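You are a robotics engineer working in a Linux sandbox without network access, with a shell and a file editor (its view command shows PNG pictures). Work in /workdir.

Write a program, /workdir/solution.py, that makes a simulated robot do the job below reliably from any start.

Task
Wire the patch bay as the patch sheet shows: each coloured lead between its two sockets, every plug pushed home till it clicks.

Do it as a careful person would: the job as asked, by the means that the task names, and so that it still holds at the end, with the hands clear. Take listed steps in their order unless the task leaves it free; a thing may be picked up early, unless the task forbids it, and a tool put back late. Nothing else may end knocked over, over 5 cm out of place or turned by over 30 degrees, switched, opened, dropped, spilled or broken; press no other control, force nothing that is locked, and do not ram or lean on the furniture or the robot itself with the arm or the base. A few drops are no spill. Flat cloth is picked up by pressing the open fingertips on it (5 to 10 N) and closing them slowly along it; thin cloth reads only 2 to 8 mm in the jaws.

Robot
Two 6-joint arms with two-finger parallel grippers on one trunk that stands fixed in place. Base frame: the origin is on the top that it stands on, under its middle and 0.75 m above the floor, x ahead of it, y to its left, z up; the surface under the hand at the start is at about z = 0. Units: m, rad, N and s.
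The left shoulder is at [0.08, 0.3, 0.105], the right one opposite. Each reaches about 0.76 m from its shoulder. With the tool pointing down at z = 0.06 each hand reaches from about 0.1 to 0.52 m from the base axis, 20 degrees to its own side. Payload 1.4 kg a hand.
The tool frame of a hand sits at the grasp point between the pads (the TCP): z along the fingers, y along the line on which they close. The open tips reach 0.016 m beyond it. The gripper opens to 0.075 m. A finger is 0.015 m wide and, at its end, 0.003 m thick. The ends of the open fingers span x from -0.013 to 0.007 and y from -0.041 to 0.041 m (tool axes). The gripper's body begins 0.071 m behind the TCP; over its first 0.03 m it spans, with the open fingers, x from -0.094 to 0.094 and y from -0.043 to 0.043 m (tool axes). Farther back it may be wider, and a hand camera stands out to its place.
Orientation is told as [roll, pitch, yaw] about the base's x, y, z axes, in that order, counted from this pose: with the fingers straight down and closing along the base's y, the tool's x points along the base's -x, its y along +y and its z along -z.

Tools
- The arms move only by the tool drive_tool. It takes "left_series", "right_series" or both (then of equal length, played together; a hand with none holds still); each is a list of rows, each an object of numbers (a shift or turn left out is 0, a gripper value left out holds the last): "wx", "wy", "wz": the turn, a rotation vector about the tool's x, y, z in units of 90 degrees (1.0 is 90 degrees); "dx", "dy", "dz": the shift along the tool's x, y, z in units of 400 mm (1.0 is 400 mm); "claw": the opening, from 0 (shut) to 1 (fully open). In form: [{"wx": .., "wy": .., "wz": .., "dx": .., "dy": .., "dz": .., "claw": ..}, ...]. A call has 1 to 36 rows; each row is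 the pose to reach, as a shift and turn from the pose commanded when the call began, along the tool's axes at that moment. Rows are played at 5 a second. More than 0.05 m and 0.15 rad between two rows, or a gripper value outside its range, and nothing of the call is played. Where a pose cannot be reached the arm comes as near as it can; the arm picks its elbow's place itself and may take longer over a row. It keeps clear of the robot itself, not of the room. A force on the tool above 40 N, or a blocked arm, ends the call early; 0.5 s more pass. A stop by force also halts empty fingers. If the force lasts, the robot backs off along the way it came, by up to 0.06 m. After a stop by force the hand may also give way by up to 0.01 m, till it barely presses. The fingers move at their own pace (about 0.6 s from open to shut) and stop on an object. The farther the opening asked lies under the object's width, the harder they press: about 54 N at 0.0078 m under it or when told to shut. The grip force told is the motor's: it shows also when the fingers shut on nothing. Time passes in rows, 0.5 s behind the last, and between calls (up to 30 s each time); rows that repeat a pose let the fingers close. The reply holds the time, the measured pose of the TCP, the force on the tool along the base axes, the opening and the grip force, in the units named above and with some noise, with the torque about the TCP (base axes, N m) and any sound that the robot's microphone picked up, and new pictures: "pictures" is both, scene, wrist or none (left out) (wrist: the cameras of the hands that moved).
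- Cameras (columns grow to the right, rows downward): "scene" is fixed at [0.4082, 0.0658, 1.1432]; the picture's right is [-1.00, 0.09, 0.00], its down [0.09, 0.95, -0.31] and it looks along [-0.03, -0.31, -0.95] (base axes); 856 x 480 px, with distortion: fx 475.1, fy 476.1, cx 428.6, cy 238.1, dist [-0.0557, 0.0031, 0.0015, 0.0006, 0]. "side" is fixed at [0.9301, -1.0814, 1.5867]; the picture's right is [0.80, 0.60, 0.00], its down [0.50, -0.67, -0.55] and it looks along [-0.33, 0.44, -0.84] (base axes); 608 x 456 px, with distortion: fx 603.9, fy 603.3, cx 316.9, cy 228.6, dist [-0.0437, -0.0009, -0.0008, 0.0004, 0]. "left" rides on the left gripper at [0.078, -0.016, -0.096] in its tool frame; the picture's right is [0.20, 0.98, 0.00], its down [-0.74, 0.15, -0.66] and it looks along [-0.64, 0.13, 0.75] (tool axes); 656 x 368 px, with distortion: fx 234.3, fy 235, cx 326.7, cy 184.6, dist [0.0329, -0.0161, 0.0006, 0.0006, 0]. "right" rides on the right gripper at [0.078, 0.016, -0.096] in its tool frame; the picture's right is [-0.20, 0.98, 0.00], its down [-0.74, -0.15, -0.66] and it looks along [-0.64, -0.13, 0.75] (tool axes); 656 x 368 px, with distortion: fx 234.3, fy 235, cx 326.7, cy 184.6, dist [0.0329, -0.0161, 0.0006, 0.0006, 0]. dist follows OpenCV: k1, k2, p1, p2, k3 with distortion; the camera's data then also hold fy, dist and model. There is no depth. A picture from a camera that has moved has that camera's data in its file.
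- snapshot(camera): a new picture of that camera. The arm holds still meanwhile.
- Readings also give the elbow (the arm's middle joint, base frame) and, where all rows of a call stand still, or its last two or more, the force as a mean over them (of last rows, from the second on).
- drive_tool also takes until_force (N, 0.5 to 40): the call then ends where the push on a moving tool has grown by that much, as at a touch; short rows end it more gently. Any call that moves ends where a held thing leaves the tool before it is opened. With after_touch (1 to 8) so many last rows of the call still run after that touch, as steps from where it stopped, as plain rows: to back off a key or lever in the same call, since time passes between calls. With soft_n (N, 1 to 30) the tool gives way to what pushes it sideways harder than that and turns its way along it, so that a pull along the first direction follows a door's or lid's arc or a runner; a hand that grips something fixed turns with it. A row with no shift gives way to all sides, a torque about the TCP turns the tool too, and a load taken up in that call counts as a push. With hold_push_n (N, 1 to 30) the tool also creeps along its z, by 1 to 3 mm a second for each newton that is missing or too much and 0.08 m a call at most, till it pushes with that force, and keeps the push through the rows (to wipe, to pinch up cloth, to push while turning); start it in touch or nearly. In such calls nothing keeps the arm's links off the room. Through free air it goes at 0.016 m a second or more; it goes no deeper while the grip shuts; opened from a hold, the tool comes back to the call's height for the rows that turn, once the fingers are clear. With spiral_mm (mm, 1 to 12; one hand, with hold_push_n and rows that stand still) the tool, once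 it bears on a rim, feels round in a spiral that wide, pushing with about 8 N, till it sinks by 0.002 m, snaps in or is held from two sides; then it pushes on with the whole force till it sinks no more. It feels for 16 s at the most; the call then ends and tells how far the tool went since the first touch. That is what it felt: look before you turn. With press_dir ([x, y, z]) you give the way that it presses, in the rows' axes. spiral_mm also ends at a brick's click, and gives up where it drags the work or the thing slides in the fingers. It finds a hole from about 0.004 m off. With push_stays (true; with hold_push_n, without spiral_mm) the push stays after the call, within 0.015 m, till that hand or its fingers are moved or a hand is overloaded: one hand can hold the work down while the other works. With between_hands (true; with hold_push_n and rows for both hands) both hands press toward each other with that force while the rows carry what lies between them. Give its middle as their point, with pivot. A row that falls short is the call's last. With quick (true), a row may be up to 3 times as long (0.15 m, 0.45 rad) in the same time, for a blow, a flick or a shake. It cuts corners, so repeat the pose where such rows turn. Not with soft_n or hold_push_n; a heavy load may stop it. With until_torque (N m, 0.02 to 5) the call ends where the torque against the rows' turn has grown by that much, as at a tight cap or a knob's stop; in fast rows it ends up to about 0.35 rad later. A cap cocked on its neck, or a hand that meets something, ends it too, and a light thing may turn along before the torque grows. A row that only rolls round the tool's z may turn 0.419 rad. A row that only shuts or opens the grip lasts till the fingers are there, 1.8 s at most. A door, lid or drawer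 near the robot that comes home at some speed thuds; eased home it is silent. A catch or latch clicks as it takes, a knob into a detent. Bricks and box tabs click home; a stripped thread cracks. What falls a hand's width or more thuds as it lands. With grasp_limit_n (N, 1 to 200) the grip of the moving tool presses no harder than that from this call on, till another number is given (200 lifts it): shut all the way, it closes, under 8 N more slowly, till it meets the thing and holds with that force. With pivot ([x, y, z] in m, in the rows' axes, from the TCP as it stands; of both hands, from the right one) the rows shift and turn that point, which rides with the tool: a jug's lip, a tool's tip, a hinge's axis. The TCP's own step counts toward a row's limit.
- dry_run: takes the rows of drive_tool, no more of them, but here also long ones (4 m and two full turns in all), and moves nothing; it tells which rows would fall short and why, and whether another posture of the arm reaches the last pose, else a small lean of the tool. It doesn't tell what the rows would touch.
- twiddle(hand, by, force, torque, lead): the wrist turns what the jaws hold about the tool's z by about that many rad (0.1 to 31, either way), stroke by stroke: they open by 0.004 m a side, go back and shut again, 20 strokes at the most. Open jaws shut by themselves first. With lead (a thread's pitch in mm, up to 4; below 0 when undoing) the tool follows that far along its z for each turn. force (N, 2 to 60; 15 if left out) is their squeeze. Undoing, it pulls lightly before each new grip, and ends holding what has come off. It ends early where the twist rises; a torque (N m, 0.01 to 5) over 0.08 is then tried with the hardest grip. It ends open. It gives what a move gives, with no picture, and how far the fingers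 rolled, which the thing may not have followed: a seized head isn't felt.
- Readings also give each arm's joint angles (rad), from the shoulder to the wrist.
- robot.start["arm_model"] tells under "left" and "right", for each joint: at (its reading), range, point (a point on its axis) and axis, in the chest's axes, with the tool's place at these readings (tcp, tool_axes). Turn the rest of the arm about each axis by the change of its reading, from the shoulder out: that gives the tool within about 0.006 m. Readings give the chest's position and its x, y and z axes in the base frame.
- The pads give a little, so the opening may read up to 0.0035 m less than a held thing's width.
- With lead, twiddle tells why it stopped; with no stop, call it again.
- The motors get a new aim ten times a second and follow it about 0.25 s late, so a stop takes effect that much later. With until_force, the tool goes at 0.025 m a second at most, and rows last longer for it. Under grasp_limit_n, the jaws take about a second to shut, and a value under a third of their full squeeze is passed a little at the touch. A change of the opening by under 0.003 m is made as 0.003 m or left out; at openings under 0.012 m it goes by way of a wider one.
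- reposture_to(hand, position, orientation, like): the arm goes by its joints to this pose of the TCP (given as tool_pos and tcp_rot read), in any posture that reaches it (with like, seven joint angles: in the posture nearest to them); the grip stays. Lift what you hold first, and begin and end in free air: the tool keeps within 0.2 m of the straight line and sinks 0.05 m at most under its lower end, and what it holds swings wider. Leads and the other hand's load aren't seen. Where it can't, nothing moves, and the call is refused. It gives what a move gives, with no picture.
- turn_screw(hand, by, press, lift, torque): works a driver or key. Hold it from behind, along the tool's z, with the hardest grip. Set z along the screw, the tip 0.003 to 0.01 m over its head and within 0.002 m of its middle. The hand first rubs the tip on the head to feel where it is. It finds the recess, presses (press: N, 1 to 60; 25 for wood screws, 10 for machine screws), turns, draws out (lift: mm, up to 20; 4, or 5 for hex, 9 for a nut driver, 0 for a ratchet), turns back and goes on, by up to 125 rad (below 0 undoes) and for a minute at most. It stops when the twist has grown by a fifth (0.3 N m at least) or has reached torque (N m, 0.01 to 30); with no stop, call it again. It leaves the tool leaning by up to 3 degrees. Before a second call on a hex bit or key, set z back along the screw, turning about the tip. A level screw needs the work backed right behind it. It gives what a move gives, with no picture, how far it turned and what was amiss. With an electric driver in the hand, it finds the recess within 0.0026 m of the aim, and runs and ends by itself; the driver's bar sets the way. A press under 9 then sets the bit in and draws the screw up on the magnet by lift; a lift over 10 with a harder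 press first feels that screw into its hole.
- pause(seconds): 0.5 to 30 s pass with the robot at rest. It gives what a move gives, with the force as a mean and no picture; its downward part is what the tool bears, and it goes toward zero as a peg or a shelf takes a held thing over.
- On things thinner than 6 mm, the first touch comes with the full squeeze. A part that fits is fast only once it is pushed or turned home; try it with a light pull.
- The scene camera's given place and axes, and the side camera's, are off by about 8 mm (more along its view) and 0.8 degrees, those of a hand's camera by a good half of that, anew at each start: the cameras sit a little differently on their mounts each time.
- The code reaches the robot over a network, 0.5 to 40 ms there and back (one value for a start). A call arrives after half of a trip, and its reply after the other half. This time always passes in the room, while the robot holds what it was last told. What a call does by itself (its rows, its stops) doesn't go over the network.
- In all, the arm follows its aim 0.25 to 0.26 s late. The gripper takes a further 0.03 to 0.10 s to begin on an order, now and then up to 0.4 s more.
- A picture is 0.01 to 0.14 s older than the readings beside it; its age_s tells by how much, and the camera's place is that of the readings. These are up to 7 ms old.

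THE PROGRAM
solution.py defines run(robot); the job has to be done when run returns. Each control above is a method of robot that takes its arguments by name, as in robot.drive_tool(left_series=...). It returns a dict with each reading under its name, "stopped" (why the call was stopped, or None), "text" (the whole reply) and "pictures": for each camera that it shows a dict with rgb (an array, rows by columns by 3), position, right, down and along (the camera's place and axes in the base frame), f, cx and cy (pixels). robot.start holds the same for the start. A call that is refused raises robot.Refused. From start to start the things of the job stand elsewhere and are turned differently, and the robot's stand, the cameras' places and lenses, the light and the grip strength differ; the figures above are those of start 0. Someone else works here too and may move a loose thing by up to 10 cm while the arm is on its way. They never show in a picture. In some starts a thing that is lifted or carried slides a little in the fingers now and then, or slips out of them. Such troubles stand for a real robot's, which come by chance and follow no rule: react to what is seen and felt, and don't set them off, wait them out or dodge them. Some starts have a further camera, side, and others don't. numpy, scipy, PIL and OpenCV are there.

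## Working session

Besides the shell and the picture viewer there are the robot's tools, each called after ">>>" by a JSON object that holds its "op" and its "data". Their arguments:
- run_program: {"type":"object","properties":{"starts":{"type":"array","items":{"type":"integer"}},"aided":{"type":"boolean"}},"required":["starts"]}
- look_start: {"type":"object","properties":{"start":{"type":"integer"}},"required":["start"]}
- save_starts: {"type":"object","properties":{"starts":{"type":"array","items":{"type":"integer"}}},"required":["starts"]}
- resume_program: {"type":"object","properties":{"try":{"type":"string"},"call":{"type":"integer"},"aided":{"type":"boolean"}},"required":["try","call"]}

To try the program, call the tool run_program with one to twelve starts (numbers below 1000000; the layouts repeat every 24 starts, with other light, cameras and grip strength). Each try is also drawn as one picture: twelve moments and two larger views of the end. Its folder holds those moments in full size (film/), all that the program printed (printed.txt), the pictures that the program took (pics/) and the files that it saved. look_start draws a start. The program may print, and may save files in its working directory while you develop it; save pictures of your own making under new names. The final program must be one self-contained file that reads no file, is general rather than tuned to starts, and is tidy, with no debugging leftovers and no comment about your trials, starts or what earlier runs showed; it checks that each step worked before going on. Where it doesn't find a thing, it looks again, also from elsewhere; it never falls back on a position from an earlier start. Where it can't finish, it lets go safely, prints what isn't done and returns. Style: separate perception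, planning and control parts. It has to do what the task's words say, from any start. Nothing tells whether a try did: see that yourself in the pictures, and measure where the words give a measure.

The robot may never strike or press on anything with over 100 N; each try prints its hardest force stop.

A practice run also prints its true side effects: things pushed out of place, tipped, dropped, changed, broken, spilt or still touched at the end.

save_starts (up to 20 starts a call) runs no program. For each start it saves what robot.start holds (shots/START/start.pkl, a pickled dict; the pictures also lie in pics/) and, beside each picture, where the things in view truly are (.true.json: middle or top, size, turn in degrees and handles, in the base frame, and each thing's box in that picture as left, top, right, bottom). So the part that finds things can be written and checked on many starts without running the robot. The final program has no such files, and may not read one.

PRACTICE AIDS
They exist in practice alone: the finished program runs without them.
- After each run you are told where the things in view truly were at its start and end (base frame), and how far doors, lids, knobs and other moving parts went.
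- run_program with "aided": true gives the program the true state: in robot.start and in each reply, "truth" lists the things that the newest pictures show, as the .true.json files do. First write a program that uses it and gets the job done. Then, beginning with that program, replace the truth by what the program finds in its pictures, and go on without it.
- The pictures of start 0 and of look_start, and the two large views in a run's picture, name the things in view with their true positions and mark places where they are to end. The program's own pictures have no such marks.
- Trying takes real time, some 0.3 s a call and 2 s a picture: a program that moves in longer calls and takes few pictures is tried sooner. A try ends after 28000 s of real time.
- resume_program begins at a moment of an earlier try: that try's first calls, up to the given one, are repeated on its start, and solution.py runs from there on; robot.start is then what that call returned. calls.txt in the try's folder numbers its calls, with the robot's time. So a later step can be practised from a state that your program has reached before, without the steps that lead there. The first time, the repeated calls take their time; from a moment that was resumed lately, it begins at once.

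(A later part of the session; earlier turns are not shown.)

```bash
cd /workdir && cat src/65_wiring.py src/85_fitter.py
```

```text
# =============================================================================
# Planning: the order of the work, and moves over the bay
# =============================================================================

ROW = 6
USUAL_HEADING = -44.0


def parking_of(wiring):
    """For each colour, in the order of the work, the near socket from which its lead crosses no other."""
    return {colour: number for number, colour in enumerate(sorted(wiring, key=lambda colour: max(wiring[colour])))}


def due_for_pressing(wiring, filled, number):
    """Whether the plug in a socket is where it belongs, and its cable spans no plug that has yet to be moved.

    The hand bends a cable down when it presses from above, and that would bar the way to such a plug.
    """
    first, last = sorted(socket % ROW for socket in wiring[filled[number]])
    spanned = [other for other in filled if first < other % ROW < last and other not in wiring[filled[other]]]
    return number in wiring[filled[number]] and (number >= ROW or not spanned)


def next_step(wiring, filled, home, left_out):
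    """What to do next, as (verb, colour, sockets), or None when all is done but the leads that are left out.

    A lead can't be lowered across another one. So all leads are first set in side by side, each with one
    plug in its far socket, and then the near plugs, which the hand gets at freely, change places.
    """
    seated = Counter(filled.values())
    for number, colour in filled.items():
        if seated[colour] == 1:
            return "retrieve", colour, (number,)
    for number, colour in filled.items():
        if number not in home and due_for_pressing(wiring, filled, number):
            return "press", colour, (number,)
        if number >= ROW and number not in wiring[colour]:
            return "shift", colour, (number, max(wiring[colour]))
    for colour, park in parking_of(wiring).items():
        if not seated[colour] and colour not in left_out:
            return "bring", colour, (park, max(wiring[colour]))
    astray = [number for number in sorted(filled, reverse=True) if number not in wiring[filled[number]]]
    spare = [number for number in range(ROW) if number not in filled]
    for number in astray:
        if min(wiring[filled[number]]) in spare:
            return "shift", filled[number], (number, min(wiring[filled[number]]))
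    return ("shift", filled[astray[0]], (astray[0], spare[0])) if astray else None


def best_heading(room, place, taken):
    """The heading near the usual one that holds an upright plug at a place clear of the room and the taken sockets."""
    headings = np.arange(-62.0, -9.0, 2.0)
    clear = room.clearance(tool_at(PAD, place * [1, 1, 0] + 0.1 * UP, headings, 53.0))
    others = room.holes[list(taken)] - place
    behind, aside = -ahead(headings) @ others.T, abs(ahead(headings + 90) @ others.T)
    half_width = np.interp(behind, [-0.012, 0.05, 0.06], [0.01, 0.027, 0.045])
    apart = np.hypot(np.maximum(aside - half_width, 0), np.maximum(-behind - 0.012, 0)) - BARREL_RADIUS
    merit = np.minimum(clear, 0.015) + np.minimum(apart.min(axis=1, initial=1.0), 0.016) - 0.00015 * abs(headings - USUAL_HEADING)
    return headings[merit.argmax()]


def descending(room, held, place, heading):
    """Poses that lower the held plug toward a place on the bay. In the last the hand nods, to show where its partner's tip is."""
    low, pivot = tool_at(held.tip, place + 0.035 * UP, heading, upright_tilt(held)), held.at(-0.06)
    high = carrying(room, low, held, place, (place[2] + 0.125, place[2] + 0.175, CARRY_HEIGHT))
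    return [*high[::-1], low, tool_at(pivot, low.to_world(pivot) - 0.007 * UP, heading, upright_tilt(held) - 12)]


def within_play(room, place, hole):
    """The place, or the nearest from which the held plug can be moved over the hole and the arm isn't cramped."""
    place = hole + (place - hole) * min(1, 0.06 / norm(place - hole))
    return place + max(0, -0.045 - room.bay.to_own(place)[0]) * room.bay.R[:, 0]


def rests_in(plug, hole):
    return norm((plug.tip - hole)[:2]) < 0.006 and plug.tip[2] < hole[2] - 0.002


def will_stand(plug, hole, partner, misses):
    """Whether a plug that was to drop into the hole can be left so. After some misses it may stand upright, clear of its partner."""
    return rests_in(plug, hole) or plug.lean < 4 * (misses - 1) and norm((plug.at(GRIP_PLACE) - partner)[:2]) > 0.028


def landing_shift(plug, hole):
    """How far to move a lead whose plug has missed the hole. A tip that meets the socket's nut slides off it outward."""
    miss = (hole - plug.tip) * [1, 1, 0]
    return miss * np.interp(norm(miss), [0.011, 0.025], [0.62, 0.95])


def ahead_of(plug, hole, heading):
    """By how many degrees a standing plug lies ahead of abreast with the hole, and to which side of it."""
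    apart = plug.at(GRIP_PLACE) - hole
    aside = apart @ ahead(heading + 90)
    return np.degrees(np.arctan2(apart @ ahead(heading), abs(aside))), np.sign(aside)


def facing_heading(room, plug, hole, heading):
    """The heading near the given one from which the hand meets the loop between a standing plug and a hole squarely enough.

    Else the leading edge of a finger runs into the loop. None if the arm can't turn so far.
    """
    skew, side = ahead_of(plug, hole, heading)
    turns = np.arange(0.0, 61.0, 3.0)
    turns = turns[skew - turns < 33]
    poses = tool_at(PAD, plug.at(GRIP_PLACE) - 0.02 * ahead(heading - side * turns), heading - side * turns, 50.0)
    best = room.choose(poses, abs(skew - turns - 15) / 10, 0.004, 0.03)
    return None if best is None else heading - side * turns[best]


def likeliest_hole(misses):
    """Where to try a plug next, (ahead, left) of the hole as it is seen, when it has met the top at these places.

    The hand's camera judges poorly how far ahead the plug's tip is.
    """
    places = grid_of(np.arange(-12, 13), np.arange(-6, 7)) * 0.0005

    def caught(tries):
        return np.exp(-(norm(places - tries[:, None]) / 0.0016) ** 4)
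    chance = np.exp(-0.5 * np.square(norm(places / [0.0028, 0.0011]))) * np.prod(1 - 0.9 * caught(np.reshape(misses, (-1, 2))), axis=0)
    return places[(caught(places) @ chance).argmax()]


def square_way(start, goal, heading):
    """Poses from the start to the goal that go sideways while they are farthest back along the heading."""
    along = (goal.to_world(PAD) - start.to_world(PAD)) @ ahead(heading)
    corner = goal.shifted(-along * ahead(heading)) if along > 0 else start.shifted(along * ahead(heading))
    return [start, corner, goal] if abs(along) > 0.008 else [start, goal]


def leans_of(plug, heading):
    """By how many degrees a standing plug's boot leans ahead, and to the right."""
    return np.degrees([np.arctan2(-plug.axis @ ahead(heading), -plug.axis[2]), np.arcsin(plug.axis @ ahead(heading + 90))])


def grasp_pose(plug, heading):
    """The pose that takes a standing plug by its barrel from behind, with the hand as far from its cable as may be."""
    forward, sideways = leans_of(plug, heading)
    tilt = np.clip(52 - forward, min(38, 59 - forward), 56)
    roll = np.sign(sideways) * np.clip(abs(sideways) - 12, 0, 22)
    R = attitude(heading, tilt)
    R = turn(np.radians(roll) * (R @ [-np.cos(np.radians(tilt + forward)), 0, np.sin(np.radians(tilt + forward))])) @ R
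    return Pose.placing(PAD - [0, 0, 0.005], plug.at(GRIP_PLACE), R)


def stance_near(room, point, place, heading, tilt):
    """The reachable, clear pose that comes nearest to having that point of the tool at the place, so turned."""
    tries = grid_of(np.arange(0, 37, 4.0), np.arange(-12, 37, 4.0), np.arange(-24, 25, 3.0))
    poses = tool_at(point, place + tries[:, :1] / 1000 * ahead(heading), heading + tries[:, 1], tilt + tries[:, 2])
    return room.best_of(poses, abs(tries) @ [1.0, 0.8, 0.7] / 6, 0.002)


def way_round(room, start, goal, taken):
    """Places for a plug's tip from over one near socket toward another, round the taken ones between them."""
    holes = room.holes[[start, goal]]
    if not any(min(start, goal) < number < max(start, goal) for number in taken):
        return []
    out = -0.032 * room.bay.R[:, 0] + 0.05 * UP
    return [holes[0] + share * (holes[1] - holes[0]) + out for share in (0.15, 0.5, 0.85)] + [holes[1] + 0.03 * UP]


def lookouts(room):
    """Poses between the robot and the bay, clear of the loops, from which the hand's camera sees the plugs."""
    return [stance_near(room, PAD, room.bay.to_world([-0.09, aside, height]), heading, 35.0)
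            for aside, height, heading in ((-0.08, 0.13, -15.0), (0.0, 0.14, -10.0), (0.09, 0.11, -10.0))]


# =============================================================================
# Control: plugs and sockets
# =============================================================================

# Where the tip of a lead's free plug hangs from the held one (ahead, aside), and how far from it that plug stands upright.
HANGING_APART, STANDING_APART = np.array([0.005, 0.045]), 0.057
PRESS_TILT = 15.0


class Fitter:
    """Sets held plugs into sockets, takes upright ones, and presses them home."""

    # How far cables may keep the hand off its aim: while it sets a plug in, and while it reaches for one.
    MOST_DRAG, MOST_BRUSH = 0.032, 0.014
    LANDINGS = 8

    def __init__(self, hand, room):
        self.hand, self.room = hand, room
        self.filled = {}
        self.home = set()
        self.full_width, self.boot_hold = 0.0, BOOT + 0.0015

    def look(self, *goals, **options):
        """A picture whose pose is corrected by the empty sockets in it."""
        view = self.hand.look(*goals, **options)
        view.sockets, _ = fix_view(view, self.room.bay, self.empty())
        return view

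    def empty(self):
        return [number for number in range(len(SOCKETS)) if number not in self.filled]

    def check_held(self, colour):
        if not holds_barrel(self.hand):
            raise Trouble(f"the {colour} plug slipped from the fingers")

    def upright(self, held, place, heading):
        return tool_at(held.tip, place, heading, upright_tilt(held))

    def land(self, colour, held, number, beside, heading, side):
        """Lower the lead so that its free plug drops into the socket beside, and bring the held one just over its own socket.

        After a miss the lead is lifted and set down anew. Gives the held plug as it sits now, and the free plug or None.
        """
        hand, (hole, spot) = self.hand, self.room.holes[[number, beside]]
        axes = ahead(heading + np.array([0, 90 * side]))
        place = spot - HANGING_APART @ axes
        top, *descent = descending(self.room, held, place, heading)
        way, descent = [top], [pose.shifted(-place) for pose in descent]
        guesses = cycle(np.array([(-0.02, 0.012), (-0.012, -0.028), (0.032, 0.016)]) @ axes)
        for attempt in range(self.LANDINGS):
            hand.move(*way, descent[0].shifted(place), step=0.025, calm=True, rest=1)
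            self.check_held(colour)
            self.full_width = hand.width
            view = self.look(*(pose.shifted(place) for pose in descent[1:]), step=0.02, angle_step=0.08, calm=True)
            free = self.find_standing(view, colour, spot, 0.035, place, 0.93)
            last = attempt == self.LANDINGS - 1
            if last or not free or will_stand(free, spot, hole, attempt):
                view = self.look(self.upright(held, place + 0.02 * UP, heading), self.upright(held, hole + 0.012 * UP, heading), step=0.012)
                self.check_held(colour)
                held, free = held_plug([view], colour, held, 0.004), self.find_standing(view, colour, spot, 0.035, hole, 0.93)
                if last or free and will_stand(free, spot, hole, attempt):
                    return held, free
            way = [descent[1].shifted(place)]
            place = within_play(self.room, place + (landing_shift(free, spot) if free else next(guesses)), hole)

    def find_standing(self, view, colour, spot, reach, shun, least):
        """The plug that rests on the bay or in a socket round the spot, other than that over shun, if it scores enough."""
        plugs = []
        for reach, most_lean, enough in ((reach, 30, 1.1), (0.06, 65, least)):
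            plugs += [plug for plug in standing_plugs(view, colour, spot, reach, self.room.holes[self.empty()], most_lean)
                      if norm((plug.middle - shun)[:2]) > 0.018]
            if plugs and distinct(plugs)[0].score > enough:
                return distinct(plugs)[0]
        return None

    def find_free(self, view, colour, near, hole):
        """The plug that stands near a point, beside its partner in the hole, if it is upright enough to be taken."""
        plug = self.find_standing(view, colour, near, 0.02, hole, 0.88)
        return plug if plug and plug.lean < 36 else None

    def step_back(self, colour, free, hole):
        """Back off from the plug just seated in the hole. Gives its partner as it stands now, or None if that has fallen."""
        views = self.hand.seen, self.look(self.behind(self.hand.aim, 0.028), step=0.02)
        return self.find_free(views[1], colour, free.tip, hole) or self.find_free(views[0], colour, free.tip, hole)

    def seat(self, colour, held, number, heading):
        """Set the held plug into the socket, as far as its first catch, and let go. Gives it as it sits, or None."""
        hand, hole = self.hand, self.room.holes[number]
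        axes, misses, drift = ahead(heading + np.array([0, 90])), [], np.zeros(2)
        for _ in range(14):
            held, tip = self.align(colour, held, hole + (likeliest_hole(misses) - drift) @ axes, heading)
            height = tip[2] - hole[2]
            if hand.held_back(self.MOST_DRAG) or abs(height) > 0.014:
                break
            top, start = hand.aim, hand.pose.to_world(held.tip)
            depth = self.push_in(held, height, heading)
            if depth > 0.006:
                gripped = holds_barrel(hand)
                hand.move(hand.pose, step=0.02)
                plug = seated_plug([self.look(claw=NARROW)], colour, hole)
                if not gripped and plug.score < 0.7:
                    raise Trouble(f"the {colour} plug slipped from the fingers")
                self.filled[number] = colour
                return plug
            self.check_held(colour)
            slide = axes @ (hand.pose.to_world(held.tip) - start)
            misses.append(axes @ (tip - hole) + slide)
            drift += 0.5 * (slide - drift)
            hand.move(top.shifted(0.005 * UP), step=0.01)
        return None

    def push_in(self, held, height, heading):
        """Lower the held plug with a growing push, rocking it where it binds. Gives how deep it went."""
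        hand = self.hand
        top, start, sunk = hand.aim, hand.pose.to_world(held.tip)[2], 0.003
        mouth = held.at(TIP - 0.005)
        for force, rocks in ((1.5, 0), (2.0, 0), (4.0, 0), (6.0, 0), (6.0, 4), (7.0, 7)):
            goal = top.shifted(-(sunk + 0.005) * UP)
            leans = np.radians(rocks) * np.array([[1, 0], [-1, 0], [0, 0.5], [0, -0.5], [0, 0]] if rocks else [[0, 0]])
            goals = [Pose.placing(mouth, goal.to_world(mouth), turn(lean @ [ahead(heading + 90), ahead(heading)]) @ goal.R) for lean in leans]
            hand.move(*(hand.arm.braced(goal, held.tip, -force * UP) for goal in goals), step=0.007, angle_step=0.05, rest=1)
            sunk = start - hand.pose.to_world(held.tip)[2]
            depth = sunk - height - 0.0005 * force
            if depth > 0.0155 or force > 1.5 and depth < 0.003:
                break
        return depth

    def align(self, colour, held, target, heading):
        """Bring the held plug's tip just over the target. Gives the plug, and where its tip is."""
        hand, views = self.hand, []
        goal = self.upright(held, target + 0.008 * UP, heading)
        for attempt in range(7):
            views.append(self.look(goal, step=0.008))
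            self.check_held(colour)
            held = held_plug(views[-3:], colour, held, 0.003 if attempt else 0.004)
            plug = held.moved(views[-1].tool)
            error = target + 0.004 * UP - plug.tip
            aligned = norm(error[:2]) < 0.0008 + 0.0002 * attempt and abs(error[2]) < 0.005 and plug.lean < 2.5 + attempt
            if aligned or hand.held_back(self.MOST_DRAG):
                break
            righting = np.cross(plug.axis, -UP) * (plug.lean > 1.5)
            goal = Pose.placing(held.tip, hand.aim.to_world(held.tip) + error, turn(righting) @ hand.aim.R)
        return held, plug.tip

    def take_upright(self, plug, heading, find, claw, again):
        """Take a plug that stands about as given; find(view) tells how it does. Gives it in the tool's frame, or None.

        When it is tried again, the camera looks from higher up and the fingers go in farther.
        """
        hand = self.hand
        for _ in range(3):
            way = square_way(hand.aim, self.behind(grasp_pose(plug, heading), 0.032 + 0.01 * again, 15 * again), heading)
            view = self.look(*way[1:], step=0.02, claw=claw)
            if hand.held_back(self.MOST_BRUSH):
                hand.move(*way[-2::-1], step=0.02)
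                return None
            before, plug = plug, find(view)
            if plug is None:
                return None
            if norm(plug.at(-0.017) - before.at(-0.017)) < 0.012:
                break
        goal = grasp_pose(plug, heading).shifted(hand.pose.p - view.tool.p + 0.004 * again * ahead(heading))
        hand.move(goal, step=0.012, rest=1)
        if not hand.held_back(self.MOST_BRUSH):
            if norm(goal.p - hand.pose.p) > 0.004:
                hand.move(hand.aim.shifted(goal.p - hand.pose.p), step=0.01, rest=1)
            guess = plug.moved(hand.pose.shifted(view.tool.p - view.reckoned.p).inverse())
            hand.move(claw=0, rest=2)
            if 0.008 < hand.width < self.full_width - 0.0005:
                hand.move(claw=SLACK, rest=1)
                hand.move(hand.aim.shifted(0.005 * ahead(heading)), rest=1)
                hand.move(claw=0, rest=2)
            if holds_barrel(hand):
                return Plug(guess.middle * [1, 0, 1], guess.axis * [1, 0, 1])
            hand.move(claw=claw, rest=1)
        hand.move(way[-1], step=0.02)
        return None

    def behind(self, pose, distance, nod=0):
        """The pose drawn back and a little up, with the camera raised by nod degrees, or more where it is too near the robot."""
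        heading, _ = stance_of(pose)
        place = pose.to_world(PAD) - distance * ahead(heading) + 0.008 * UP
        poses = Pose.placing(PAD, place, turn(np.radians(np.arange(nod, 45, 3))[:, None] * ahead(heading + 90)) @ pose.R)
        gaps = np.minimum(self.room.clearance(poses), 0.004)
        return poses[int(gaps.argmax())]

    def back_off(self):
        self.hand.move(self.behind(self.hand.aim, 0.028), step=0.02)

    def withdraw(self, number):
        """Get clear of the plug in a socket, and rise behind it.

        The front corner of a finger may have passed through a loop of cable, so it is first lowered and drawn back.
        """
        hand = self.hand
        heading, tilt = stance_of(hand.aim)
        stations = ((np.interp(tilt, [15, 50], [-0.03, 0.004]), 0.178, min(tilt, 26)), (0.03, 0.178, 26), (0.03, 0.27, 33))
        hand.move(*(stance_near(self.room, CORNER, self.room.holes[number] * [1, 1, 0] - back * ahead(heading) + height * UP, heading, slant)
                    for back, height, slant in stations), step=0.025)

    def draw_out(self, colour, held):
        """Lift the held plug till its tip is clear of the bay's top."""
        hand, start = self.hand, self.hand.pose
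        goal = start.shifted((BAY_HEIGHT + 0.014 - start.to_world(held.tip)[2]) * UP)
        for force in (0.0, 6.0, 12.0):
            hand.move(hand.arm.braced(goal, held.tip, force * UP), step=0.012)
            self.check_held(colour)
            if hand.pose.to_world(held.tip)[2] > BAY_HEIGHT + 0.003:
                return
        raise Trouble(f"the {colour} plug would not come out")

    def press(self, colour, number, plug, heading):
        """Push the plug in a socket home, coming from above and going back there. Tells whether it clicked."""
        hand, hole = self.hand, self.room.holes[number]
        hand.move(tool_at(FINGERTIP, hole * [1, 1, 0] + 0.14 * UP, heading, PRESS_TILT), step=0.025, claw=AJAR)
        for _ in range(2):
            if number not in self.home and self.take_boot(colour, hole, plug, heading):
                self.bear_down(number)
        self.withdraw(number)
        return number in self.home

    def bear_down(self, number):
        """Push on the shoulder of the plug whose boot is in the fingers, harder and harder till it clicks."""
        hand = self.hand
        top, hand.heard = hand.pose, ""
        for force in (6, 14, 19, 24):
            sunk = top.p[2] - hand.pose.p[2]
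            hand.move(hand.arm.braced(top.shifted(-(sunk + 0.004) * UP), FINGERTIP, -force * UP), step=0.012, rest=1)
            if "snap" in hand.heard:
                self.home.add(number)
                break
        hand.move(hand.pose, step=0.02)
        hand.move(claw=NARROW, rest=1, grasp_limit_n=200)

    def take_boot(self, colour, hole, plug, heading):
        """Close the fingertips lightly on the boot of a plug in a socket, and stand it straight."""
        hand = self.hand
        view = self.look(tool_at(FINGERTIP, plug.at(self.boot_hold), heading, PRESS_TILT), step=0.015, claw=NARROW)
        for _ in range(3):
            seen = seated_plug([view], colour, hole)
            plug = seen if seen.score > 0.6 else plug
            for _ in range(2):
                error = plug.at(self.boot_hold) - view.tool.to_world(FINGERTIP)
                if norm(error) > 0.0016 and norm(hand.aim.p - hand.pose.p) < 0.018:
                    view = self.look(hand.aim.shifted(error))
            hand.move(claw=0, rest=2, grasp_limit_n=6)
            if 0.0055 < hand.width < 0.0108:
                if plug.lean > 2.5:
                    hand.move(hand.aim.shifted((hole - plug.at(BOOT)) * [1, 1, 0]), rest=1)
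                return True
            self.boot_hold = np.clip(self.boot_hold + (-0.0025 if hand.width > 0.008 else 0.0025), BOOT_END, SHOULDER)
            view = self.look(claw=NARROW, grasp_limit_n=200)
        return False

    def leave(self):
        """Rise till the fingertips are above the loops."""
        heading, _ = stance_of(self.hand.aim)
        place = self.hand.aim.to_world(PAD) * [1, 1, 0] - 0.01 * ahead(heading) + 0.23 * UP
        self.hand.move(stance_near(self.room, PAD, place, heading, 30.0), step=0.03)
```

```bash
cd /workdir && cat src/55_room.py src/70_hand.py src/90_job.py
```

```text
# =============================================================================
# Planning: what the hand has to keep clear of
# =============================================================================

PAD = np.array([-0.004, 0.0, 0.012])
FINGERTIP = np.array([-0.003, 0.0, 0.016])
CORNER = np.array([-0.094, 0.0, -0.071])
ARCH_TOP = 0.22
# Shares of the way from the shoulder to the elbow, and the room that the upper arm needs round them.
UPPER_ARM = np.array([(0.2, 0.052), (0.3, 0.048), (0.4, 0.044), (0.55, 0.044), (0.7, 0.044), (0.85, 0.044), (1.0, 0.048)])


def ahead(heading_deg):
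    angle = np.radians(heading_deg)
    return np.stack([np.cos(angle), np.sin(angle), np.zeros_like(angle)], -1)


def heading_of(vector):
    return np.degrees(np.arctan2(vector[..., 1], vector[..., 0]))


def stance_of(pose):
    """Heading and tilt of the tool, in degrees."""
    heading = heading_of(np.cross(pose.R[:, 1], UP))
    return heading, np.degrees(np.arctan2(pose.R[:, 2] @ ahead(heading), -pose.R[2, 2]))


def tool_at(point, place, heading, tilt):
    """The tool pose(s) with that heading and tilt that bring a point of the tool to the place."""
    return Pose.placing(point, place, attitude(heading, tilt))


def hand_spheres(width):
    """Centres and radii of spheres along the edges of the fingers, the palm and the camera, in the tool's frame."""
    spheres = [(x, side * (width / 2 + 0.003 + 0.022 * part), 0.016 - 0.087 * part, 0.0)
               for part in np.linspace(0, 1, 6) for side in (-1, 1)
               for x in np.linspace(0.007, -0.013 - 0.082 * part, 2 + round(2 * part))]
    spheres += [(x, y, z, 0.0) for x in (-0.095, -0.05, 0.0) for y in (-0.043, 0.0, 0.043) for z in (-0.071, -0.101)]
    spheres += [(0.085, 0.016, -0.105, 0.028), (0.04, 0.008, -0.115, 0.025), (0.0, 0.0, -0.13, 0.04), (0.0, 0.0, -0.19, 0.04)]
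    spheres = np.array(spheres)
    return spheres[:, :3], spheres[:, 3]


def blank_out_hand(view, width):
    """Mark the fingers and the palm in a view of the hand's own camera."""
    points, radii = hand_spheres(width)
    finger = (radii == 0) & (points[:, 2] > -0.075)
    for part in (finger & (points[:, 1] > 0), finger & (points[:, 1] < 0), (radii == 0) & (points[:, 2] < -0.07)):
        view.blank_out(view.tool.to_world(np.vstack([points[part], points[part] * [1, 0, 1] + np.sign(points[part] * [0, 1, 0]) * (width / 2 - 0.002)])))


def box_gaps(beyond):
    """How far points are from a box, given by how much they lie beyond each of its faces."""
    return norm(np.maximum(beyond, 0)) + np.minimum(beyond.max(axis=-1), 0)


class Room:
    """The bay, the sheet's stand and the robot's own trunk and shoulder, and the arm that moves among them."""

    def __init__(self, bay, stand, arm):
        self.bay, self.stand, self.arm = bay, stand, arm
        self.shoulder = arm.points[0]
        self.holes = bay.to_world(SOCKETS)

    def stand_gaps(self, points):
        x, y, z = np.moveaxis(self.stand.to_own(points), -1, 0)
        return box_gaps(np.stack([x * np.cos(CARD_LEAN) + z * np.sin(CARD_LEAN), -x - STAND_DEPTH,
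                                  abs(y) - CARD_HALF_WIDTH, z - CARD_LENGTH * np.cos(CARD_LEAN)], -1))

    def gaps(self, points, headroom=0.0):
        """How far points are from the nearest of these things; headroom makes the bay that much taller."""
        own = self.bay.to_own(points)
        bay = box_gaps(np.concatenate([abs(own[..., :2]) - BAY_HALF, own[..., 2:] - headroom], -1))
        shoulder = np.maximum(norm(points[..., :2] - self.shoulder[:2]) - 0.06, points[..., 2] - 0.135)
        return np.minimum.reduce([bay, self.stand_gaps(points), shoulder, norm(points[..., :2]) - 0.088])

    def clearance(self, poses, width=0.03, headroom=0.0):
        """How far the hand is from the nearest of these things at the pose(s)."""
        centres, radii = hand_spheres(width)
        return (self.gaps(poses.to_world(centres), headroom) - radii).min(axis=-1)

    def burden(self, poses, gap, margin):
        """By how many centimetres the upper arm is too near the sheet at the poses.

        It is infinite where the hand isn't clear by the gap, or a joint is within the margin of its limit.
        """
        burden = np.full(poses.p.shape[:-1], np.inf)
        clear = self.clearance(poses) > gap
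        if clear.any():
            joints, reached = self.arm.posture(poses[clear], np.broadcast_to(margin, clear.shape)[clear, None])
            axis = joints[:, 1, None] + UPPER_ARM[:, :1] * (joints[:, 2] - joints[:, 1])[:, None]
            burden[clear] = np.where(reached, 100 * (UPPER_ARM[:, 1] - self.stand_gaps(axis)).max(axis=-1, initial=0), np.inf)
        return burden

    def choose(self, paths, costs, gap, margin):
        """The number of the path, or single pose, whose cost and worst burden add up to the least. None if none will do."""
        order, best, least = np.argsort(costs, kind="stable"), None, np.inf
        for start in range(0, len(order), 60):
            batch = order[start:start + 60]
            if costs[batch[0]] >= least:
                break
            totals = costs[batch] + self.burden(paths[batch], gap, margin).reshape(len(batch), -1).max(axis=1)
            if totals.min() < least:
                best, least = batch[totals.argmin()], totals.min()
        return best

    def best_of(self, poses, costs, gap, margin=0.03):
        """The pose that is chosen so, or else the cheapest."""
        best = self.choose(poses, costs, gap, margin)
        return poses[costs.argmin() if best is None else best]

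    def blank_out(self, view):
        """Mark the bay and the sheet in a view as no place for a lead that lies on the table."""
        box = grid_of([-1, 1], [-1, 1], [-1, 0]) * np.append(BAY_HALF - 0.002, BAY_HEIGHT)
        card = grid_of([0.005, CARD_LENGTH], [-CARD_HALF_WIDTH, CARD_HALF_WIDTH], [0])
        foot = grid_of([-1, 1], [-1, 1], [-1]) * np.append(BAY_HALF + [0.0, BAY_FOOT], BAY_HEIGHT - 0.002)
        view.blank_out(self.bay.to_world(box))
        view.blank_out(self.bay.to_world(foot))
        view.blank_out((self.stand @ CARD_FACE).to_world(card))


# =============================================================================
# Control: one hand
# =============================================================================

class Trouble(Exception):
    """A step did not work out."""


def interpolate(start, goals, step, angle_step):
    """Poses that lead from the start through the goals in steps no longer than given."""
    poses = []
    for goal in goals:
        distance, angle = start.gap_to(goal)
        count = max(1, int(np.ceil(max(distance / step, angle / angle_step))))
        swing = rotvec_of(start.R.T @ goal.R)
        poses += [Pose(start.p + part * (goal.p - start.p), start.R @ turn(part * swing))
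                  for part in np.arange(1, count + 1) / count]
        start = goal
    return poses


def calmed(path, rows=4):
    """The path averaged over one swing of a hanging plug, so that it leaves the plug still."""
    path = path[:1] * (rows - 2) + path + path[-1:] * (rows - 1)
    parts = [Pose.stack(path[i:i + rows]) for i in range(len(path) - rows + 1)]
    return [Pose(part.p.mean(axis=0), Rotation.from_matrix(part.R).mean().as_matrix()) for part in parts]


class Hand:
    """Drives one arm. Goals are true poses of the tool; the arm model turns them into commands."""

    MOST_ROWS = 36

    def __init__(self, robot, side):
        self.robot, self.side = robot, side
        self.arm = Arm(robot.start, side)
        self.reply = robot.start
        self.command = self.reading
        self.heard, self.seen = "", None

    def read(self, name):
        return self.reply[f"{self.side}_{name}"]

    @property
    def angles(self):
        return np.array(self.read("joint angles"))[JOINTS]

    @property
    def reading(self):
        return Pose(self.read("tool_pos"), Rotation.from_euler("xyz", self.read("tcp_rot")).as_matrix() @ FINGERS_DOWN)

    @property
    def pose(self):
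        """Where the tool truly is."""
        return self.arm.correction(self.angles) @ self.reading

    @property
    def aim(self):
        """Where the tool would truly come to rest in free air."""
        return self.arm.correction(self.angles) @ self.command

    @property
    def width(self):
        return self.read("width")

    def held_back(self, limit):
        """Whether something has stopped the last move, or keeps the hand farther than the limit off its aim."""
        return bool(self.reply.get("stopped")) or norm(self.command.p - self.reading.p) > limit

    def move(self, *goals, step=0.04, angle_step=0.13, rest=0, claw=None, calm=False, **options):
        """Go through the goals, then rest for some rows. Tells whether no stop came between."""
        path = interpolate(self.aim, goals, step, angle_step) if goals else []
        path = calmed([self.aim] + path) if calm else path
        readings = list(self.arm.reading_for(Pose.stack(path))) if path else []
        readings = interpolate(self.command, readings, 0.048, 0.145) if path else [self.command]
        readings += readings[-1:] * rest
        pictures = options.pop("pictures", "none")
        while readings:
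            part, readings = readings[:self.MOST_ROWS], readings[self.MOST_ROWS:]
            if not self.play(part, claw, pictures="none" if readings else pictures, **options):
                return False
        return True

    def play(self, readings, claw, **options):
        rows = []
        for reading in readings:
            own = self.command.inverse() @ reading
            values = np.concatenate([own.p / 0.4, rotvec_of(own.R) / (np.pi / 2)])
            rows.append(dict(zip(("dx", "dy", "dz", "wx", "wy", "wz"), values.tolist())))
            if claw is not None:
                rows[-1]["claw"] = float(claw)
        self.reply = self.robot.drive_tool(**{f"{self.side}_series": rows}, **options)
        self.heard += str(self.reply.get("heard") or "")
        short = re.search(r"row (\d+): .*?short by ([\d.]+) m and ([\d.]+) rad", self.reply["text"])
        whole = not self.reply["stopped"] and not short
        if whole:
            self.command = readings[-1]
        elif not self.reply["stopped"]:
            before, row = ([self.command] + readings)[int(short[1]) - 1:int(short[1]) + 1]
            line = Pose.stack([before] + interpolate(before, [row], 0.0005, 0.002))
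            distance, angle = line.gap_to(row)
            self.command = line[np.argmin(abs(distance - float(short[2])) + 0.1 * abs(angle - float(short[3])))]
        else:
            self.command = self.reading
        return whole

    def look(self, *goals, **options):
        """Go through the goals and take a picture at rest."""
        self.move(*goals, **{"rest": 1, **options}, pictures="wrist")
        if self.side not in self.reply["pictures"]:
            self.move(pictures="wrist")
        return self.view()

    def view(self):
        """The hand camera's picture of the last move, with the camera's true pose."""
        view = View(self.reply["pictures"][self.side])
        view.told, view.angles = view.pose, self.angles
        view.pose = self.arm.true_camera(view.angles, view.told)
        view.tool = view.reckoned = self.pose
        self.seen = view
        return view


# =============================================================================
# The job
# =============================================================================

class Job:
    """Surveys the scene, plans the wiring and carries it out step by step."""

    MOST_SETBACKS = 5

    def __init__(self, robot):
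        self.robot = robot
        self.hand = Hand(robot, "right")
        self.scout = Scout(robot, self.hand)
        self.setbacks, self.left_out = Counter(), set()

    def survey(self):
        hand, scout = self.hand, self.scout
        idle = Hand(self.robot, "left")
        idle.move(Pose(idle.pose.p + [-0.05, 0.11, 0.09], attitude(0, 10)))
        hand.move(Pose([max(hand.pose.p[0], 0.31), hand.pose.p[1], 0.14], attitude(0, 5)))
        bay = scout.calibrate(scout.find_bay())
        stand, self.wiring = scout.read_sheet(bay)
        self.room = Room(bay, stand, hand.arm)
        self.picker = Picker(hand, self.room, scout)
        self.fitter = Fitter(hand, self.room)

    def advance(self):
        """Try the next step. Tells whether there is any use in going on."""
        step = next_step(self.wiring, self.fitter.filled, self.fitter.home, self.left_out)
        if step is None:
            return False
        verb, colour, sockets = step
        try:
            getattr(self, verb)(colour, *sockets)
        except (Trouble, self.robot.Refused) as trouble:
            print(f"Setback: {trouble}")
            self.let_go()
            self.setbacks[colour] += 1
            if self.setbacks[colour] >= self.MOST_SETBACKS:
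                self.left_out.add(colour)
                return colour not in self.fitter.filled.values()
        return True

    def let_go(self):
        """Open the fingers and rise."""
        self.let_go_at = self.hand.pose.to_world(PAD)
        self.hand.move(claw=WIDE, rest=1, grasp_limit_n=200)
        if self.room.gaps(self.let_go_at) < 0.06 and BAY_HEIGHT < self.let_go_at[2]:
            self.fitter.back_off()
            self.fitter.leave()
        else:
            self.picker.let_go()

    def heading_at(self, place):
        taken = [number for number in self.fitter.filled if norm((self.room.holes[number] - place)[:2]) > 0.01]
        return best_heading(self.room, place, taken)

    def come_behind(self, place):
        heading = self.heading_at(place)
        above = place * [1, 1, 0] - 0.036 * ahead(heading) + 0.22 * UP
        travel(self.hand, self.room, stance_near(self.room, PAD, above, heading, 40.0), claw=WIDE)
        return heading

    def bring(self, colour, near, far):
        """Take a lead from the table and set both its plugs into sockets."""
        held, side = self.picker.take(colour)
        anchor, beside = (near, near + ROW + 1)[::side]
        held, anchored = self.set_in(colour, held, side, anchor, beside)
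        if not anchored:
            self.picker.lay_down(colour, held, side)
            raise Trouble(f"the {colour} lead would not stand on the bay")
        self.finish(colour, held, far if side == 1 and upright_tilt(held) < 56 else beside)

    def set_in(self, colour, held, side, anchor, beside):
        """Seat the held plug with its partner standing by, and take that. After a failure the lead hangs again.

        Gives the plug that is then in the jaws, and whether it worked.
        """
        hand, fitter, hole = self.hand, self.fitter, self.room.holes[anchor]
        heading = self.heading_at(hole)
        for _ in range(2):
            held, free = fitter.land(colour, held, anchor, beside, heading, side)
            if plug := free and free.lean < 27 and fitter.seat(colour, held, anchor, heading):
                if (free := fitter.step_back(colour, free, hole)) and (taken := self.take_free(colour, free, anchor, heading)):
                    return taken, True
                held = self.unplug(colour, anchor, plug, heading)
            hand.move(*hoisting(hand, self.room, held), step=0.035, calm=True)
        return held, False

    def retrieve(self, colour, anchor):
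        """Seat the free plug of a lead that has one end in a socket. Failing that, take the lead out and lay it down."""
        holes, fitter = self.room.holes, self.fitter
        spot = holes[anchor] + STANDING_APART * unit((self.let_go_at - holes[anchor]) * [1, 1, 0])
        heading = self.come_behind(spot)
        if held := self.take_free(colour, Plug.through(spot, TIP, -UP), anchor, heading):
            goals = [number for number in fitter.empty() if number // ROW != anchor // ROW]
            return self.finish(colour, held, min(goals, key=lambda number: norm(holes[number] - self.hand.pose.to_world(held.tip))))
        fitter.leave()
        held = self.unplug(colour, anchor, loose_in(holes[anchor]), self.come_behind(holes[anchor]))
        self.picker.lay_down(colour, held, self.picker.hoist(colour, held, 1, []))

    def shift(self, colour, start, goal):
        """Move a plug from one socket to another in its row."""
        hole = self.room.holes[start]
        held = self.unplug(colour, start, loose_in(hole), self.come_behind(hole))
        self.finish(colour, held, goal, way_round(self.room, start, goal, self.fitter.filled))

    def press(self, colour, number):
        """Push home a plug that sits in its socket."""
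        fitter, hole = self.fitter, self.room.holes[number]
        pressed = fitter.press(colour, number, loose_in(hole), self.come_behind(hole))
        fitter.leave()
        if not pressed:
            raise Trouble(f"one of the {colour} plugs would not go home")

    def take_free(self, colour, plug, anchor, heading):
        """Take and lift the plug that stands on the bay beside its seated partner. Gives it in the tool's frame, or None."""
        fitter, hole = self.fitter, self.room.holes[anchor]
        heading = facing_heading(self.room, plug, hole, heading) or heading
        for again, claw in enumerate((0.54, 0.78)):
            held = fitter.take_upright(plug, heading, lambda view: fitter.find_free(view, colour, plug.tip, hole), claw, again)
            if held is not None:
                fitter.draw_out(colour, held)
                return held
        return None

    def unplug(self, colour, number, plug, heading):
        """Take a plug out of its socket. Gives it in the tool's frame."""
        fitter, hole = self.fitter, self.room.holes[number]
        for again in range(2):
            held = fitter.take_upright(plug, heading, lambda view: seated_plug([view], colour, hole), WIDE, again)
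            if held is not None:
                fitter.draw_out(colour, held)
                del fitter.filled[number]
                fitter.home.discard(number)
                return held
        raise Trouble(f"the {colour} plug could not be taken out of its socket")

    def finish(self, colour, held, number, way=()):
        """Carry the held plug along the way to a socket, and press it home if it is to stay there."""
        fitter, way = self.fitter, [*way, self.room.holes[number] + 0.015 * UP]
        heading = self.heading_at(way[-1])
        self.hand.move(*(fitter.upright(held, place, self.heading_at(place)) for place in way), step=0.015, angle_step=0.1)
        plug = fitter.seat(colour, held, number, heading)
        if plug is None:
            raise Trouble(f"the {colour} plug would not go into its socket")
        fitter.withdraw(number)
        if due_for_pressing(self.wiring, fitter.filled, number):
            fitter.press(colour, number, plug, heading)
        fitter.leave()

    def inspect(self):
        """Look over the bay from the robot's side, and note which plugs are plainly home and which are plainly not."""
        hand, fitter, views = self.hand, self.fitter, []
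        for pose in lookouts(self.room):
            travel(hand, self.room, pose, claw=1)
            views.append(fitter.look(rest=0))
        for number, colour in fitter.filled.items():
            plug = max((seated_plug([view], colour, self.room.holes[number]) for view in views), key=lambda plug: plug.score)
            proud = plug.at(SHAFT)[2] - BAY_HEIGHT
            if plug.score > 0.8 and proud < 0.004:
                fitter.home.add(number)
            elif plug.score < 0.55 or plug.score > 0.8 and proud > 0.008:
                fitter.home.discard(number)

    def unfinished(self):
        """The colours whose plugs aren't both home in their sockets."""
        fitter = self.fitter
        return [colour for colour, sockets in self.wiring.items()
                if not all(fitter.filled.get(number) == colour and number in fitter.home for number in sockets)]

    def work(self):
        """Wire the bay and look it over; go on once more where that shows something left to do."""
        for _ in range(2):
            while self.advance():
                pass
            self.inspect()
            if not self.unfinished():
                break

    def rest(self):
        """Take the hand well away from the bay and the sheet."""
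        travel(self.hand, self.room, Pose(self.room.bay.p * [1, 1, 0] + [0.06, 0.27, 0.22], attitude(0, 10)), claw=1)


def run(robot):
    job = Job(robot)
    try:
        job.survey()
    except (Trouble, robot.Refused) as trouble:
        print(f"Not done: nothing is wired, because {trouble}.")
        return
    try:
        job.work()
    except (Trouble, robot.Refused) as trouble:
        print(f"Stopped: {trouble}.")
        job.let_go()
    job.rest()
    left = job.unfinished()
    print(f"Not done: the leads that aren't home are {', '.join(left)}." if left else "Done: every plug is home in its socket.")
```

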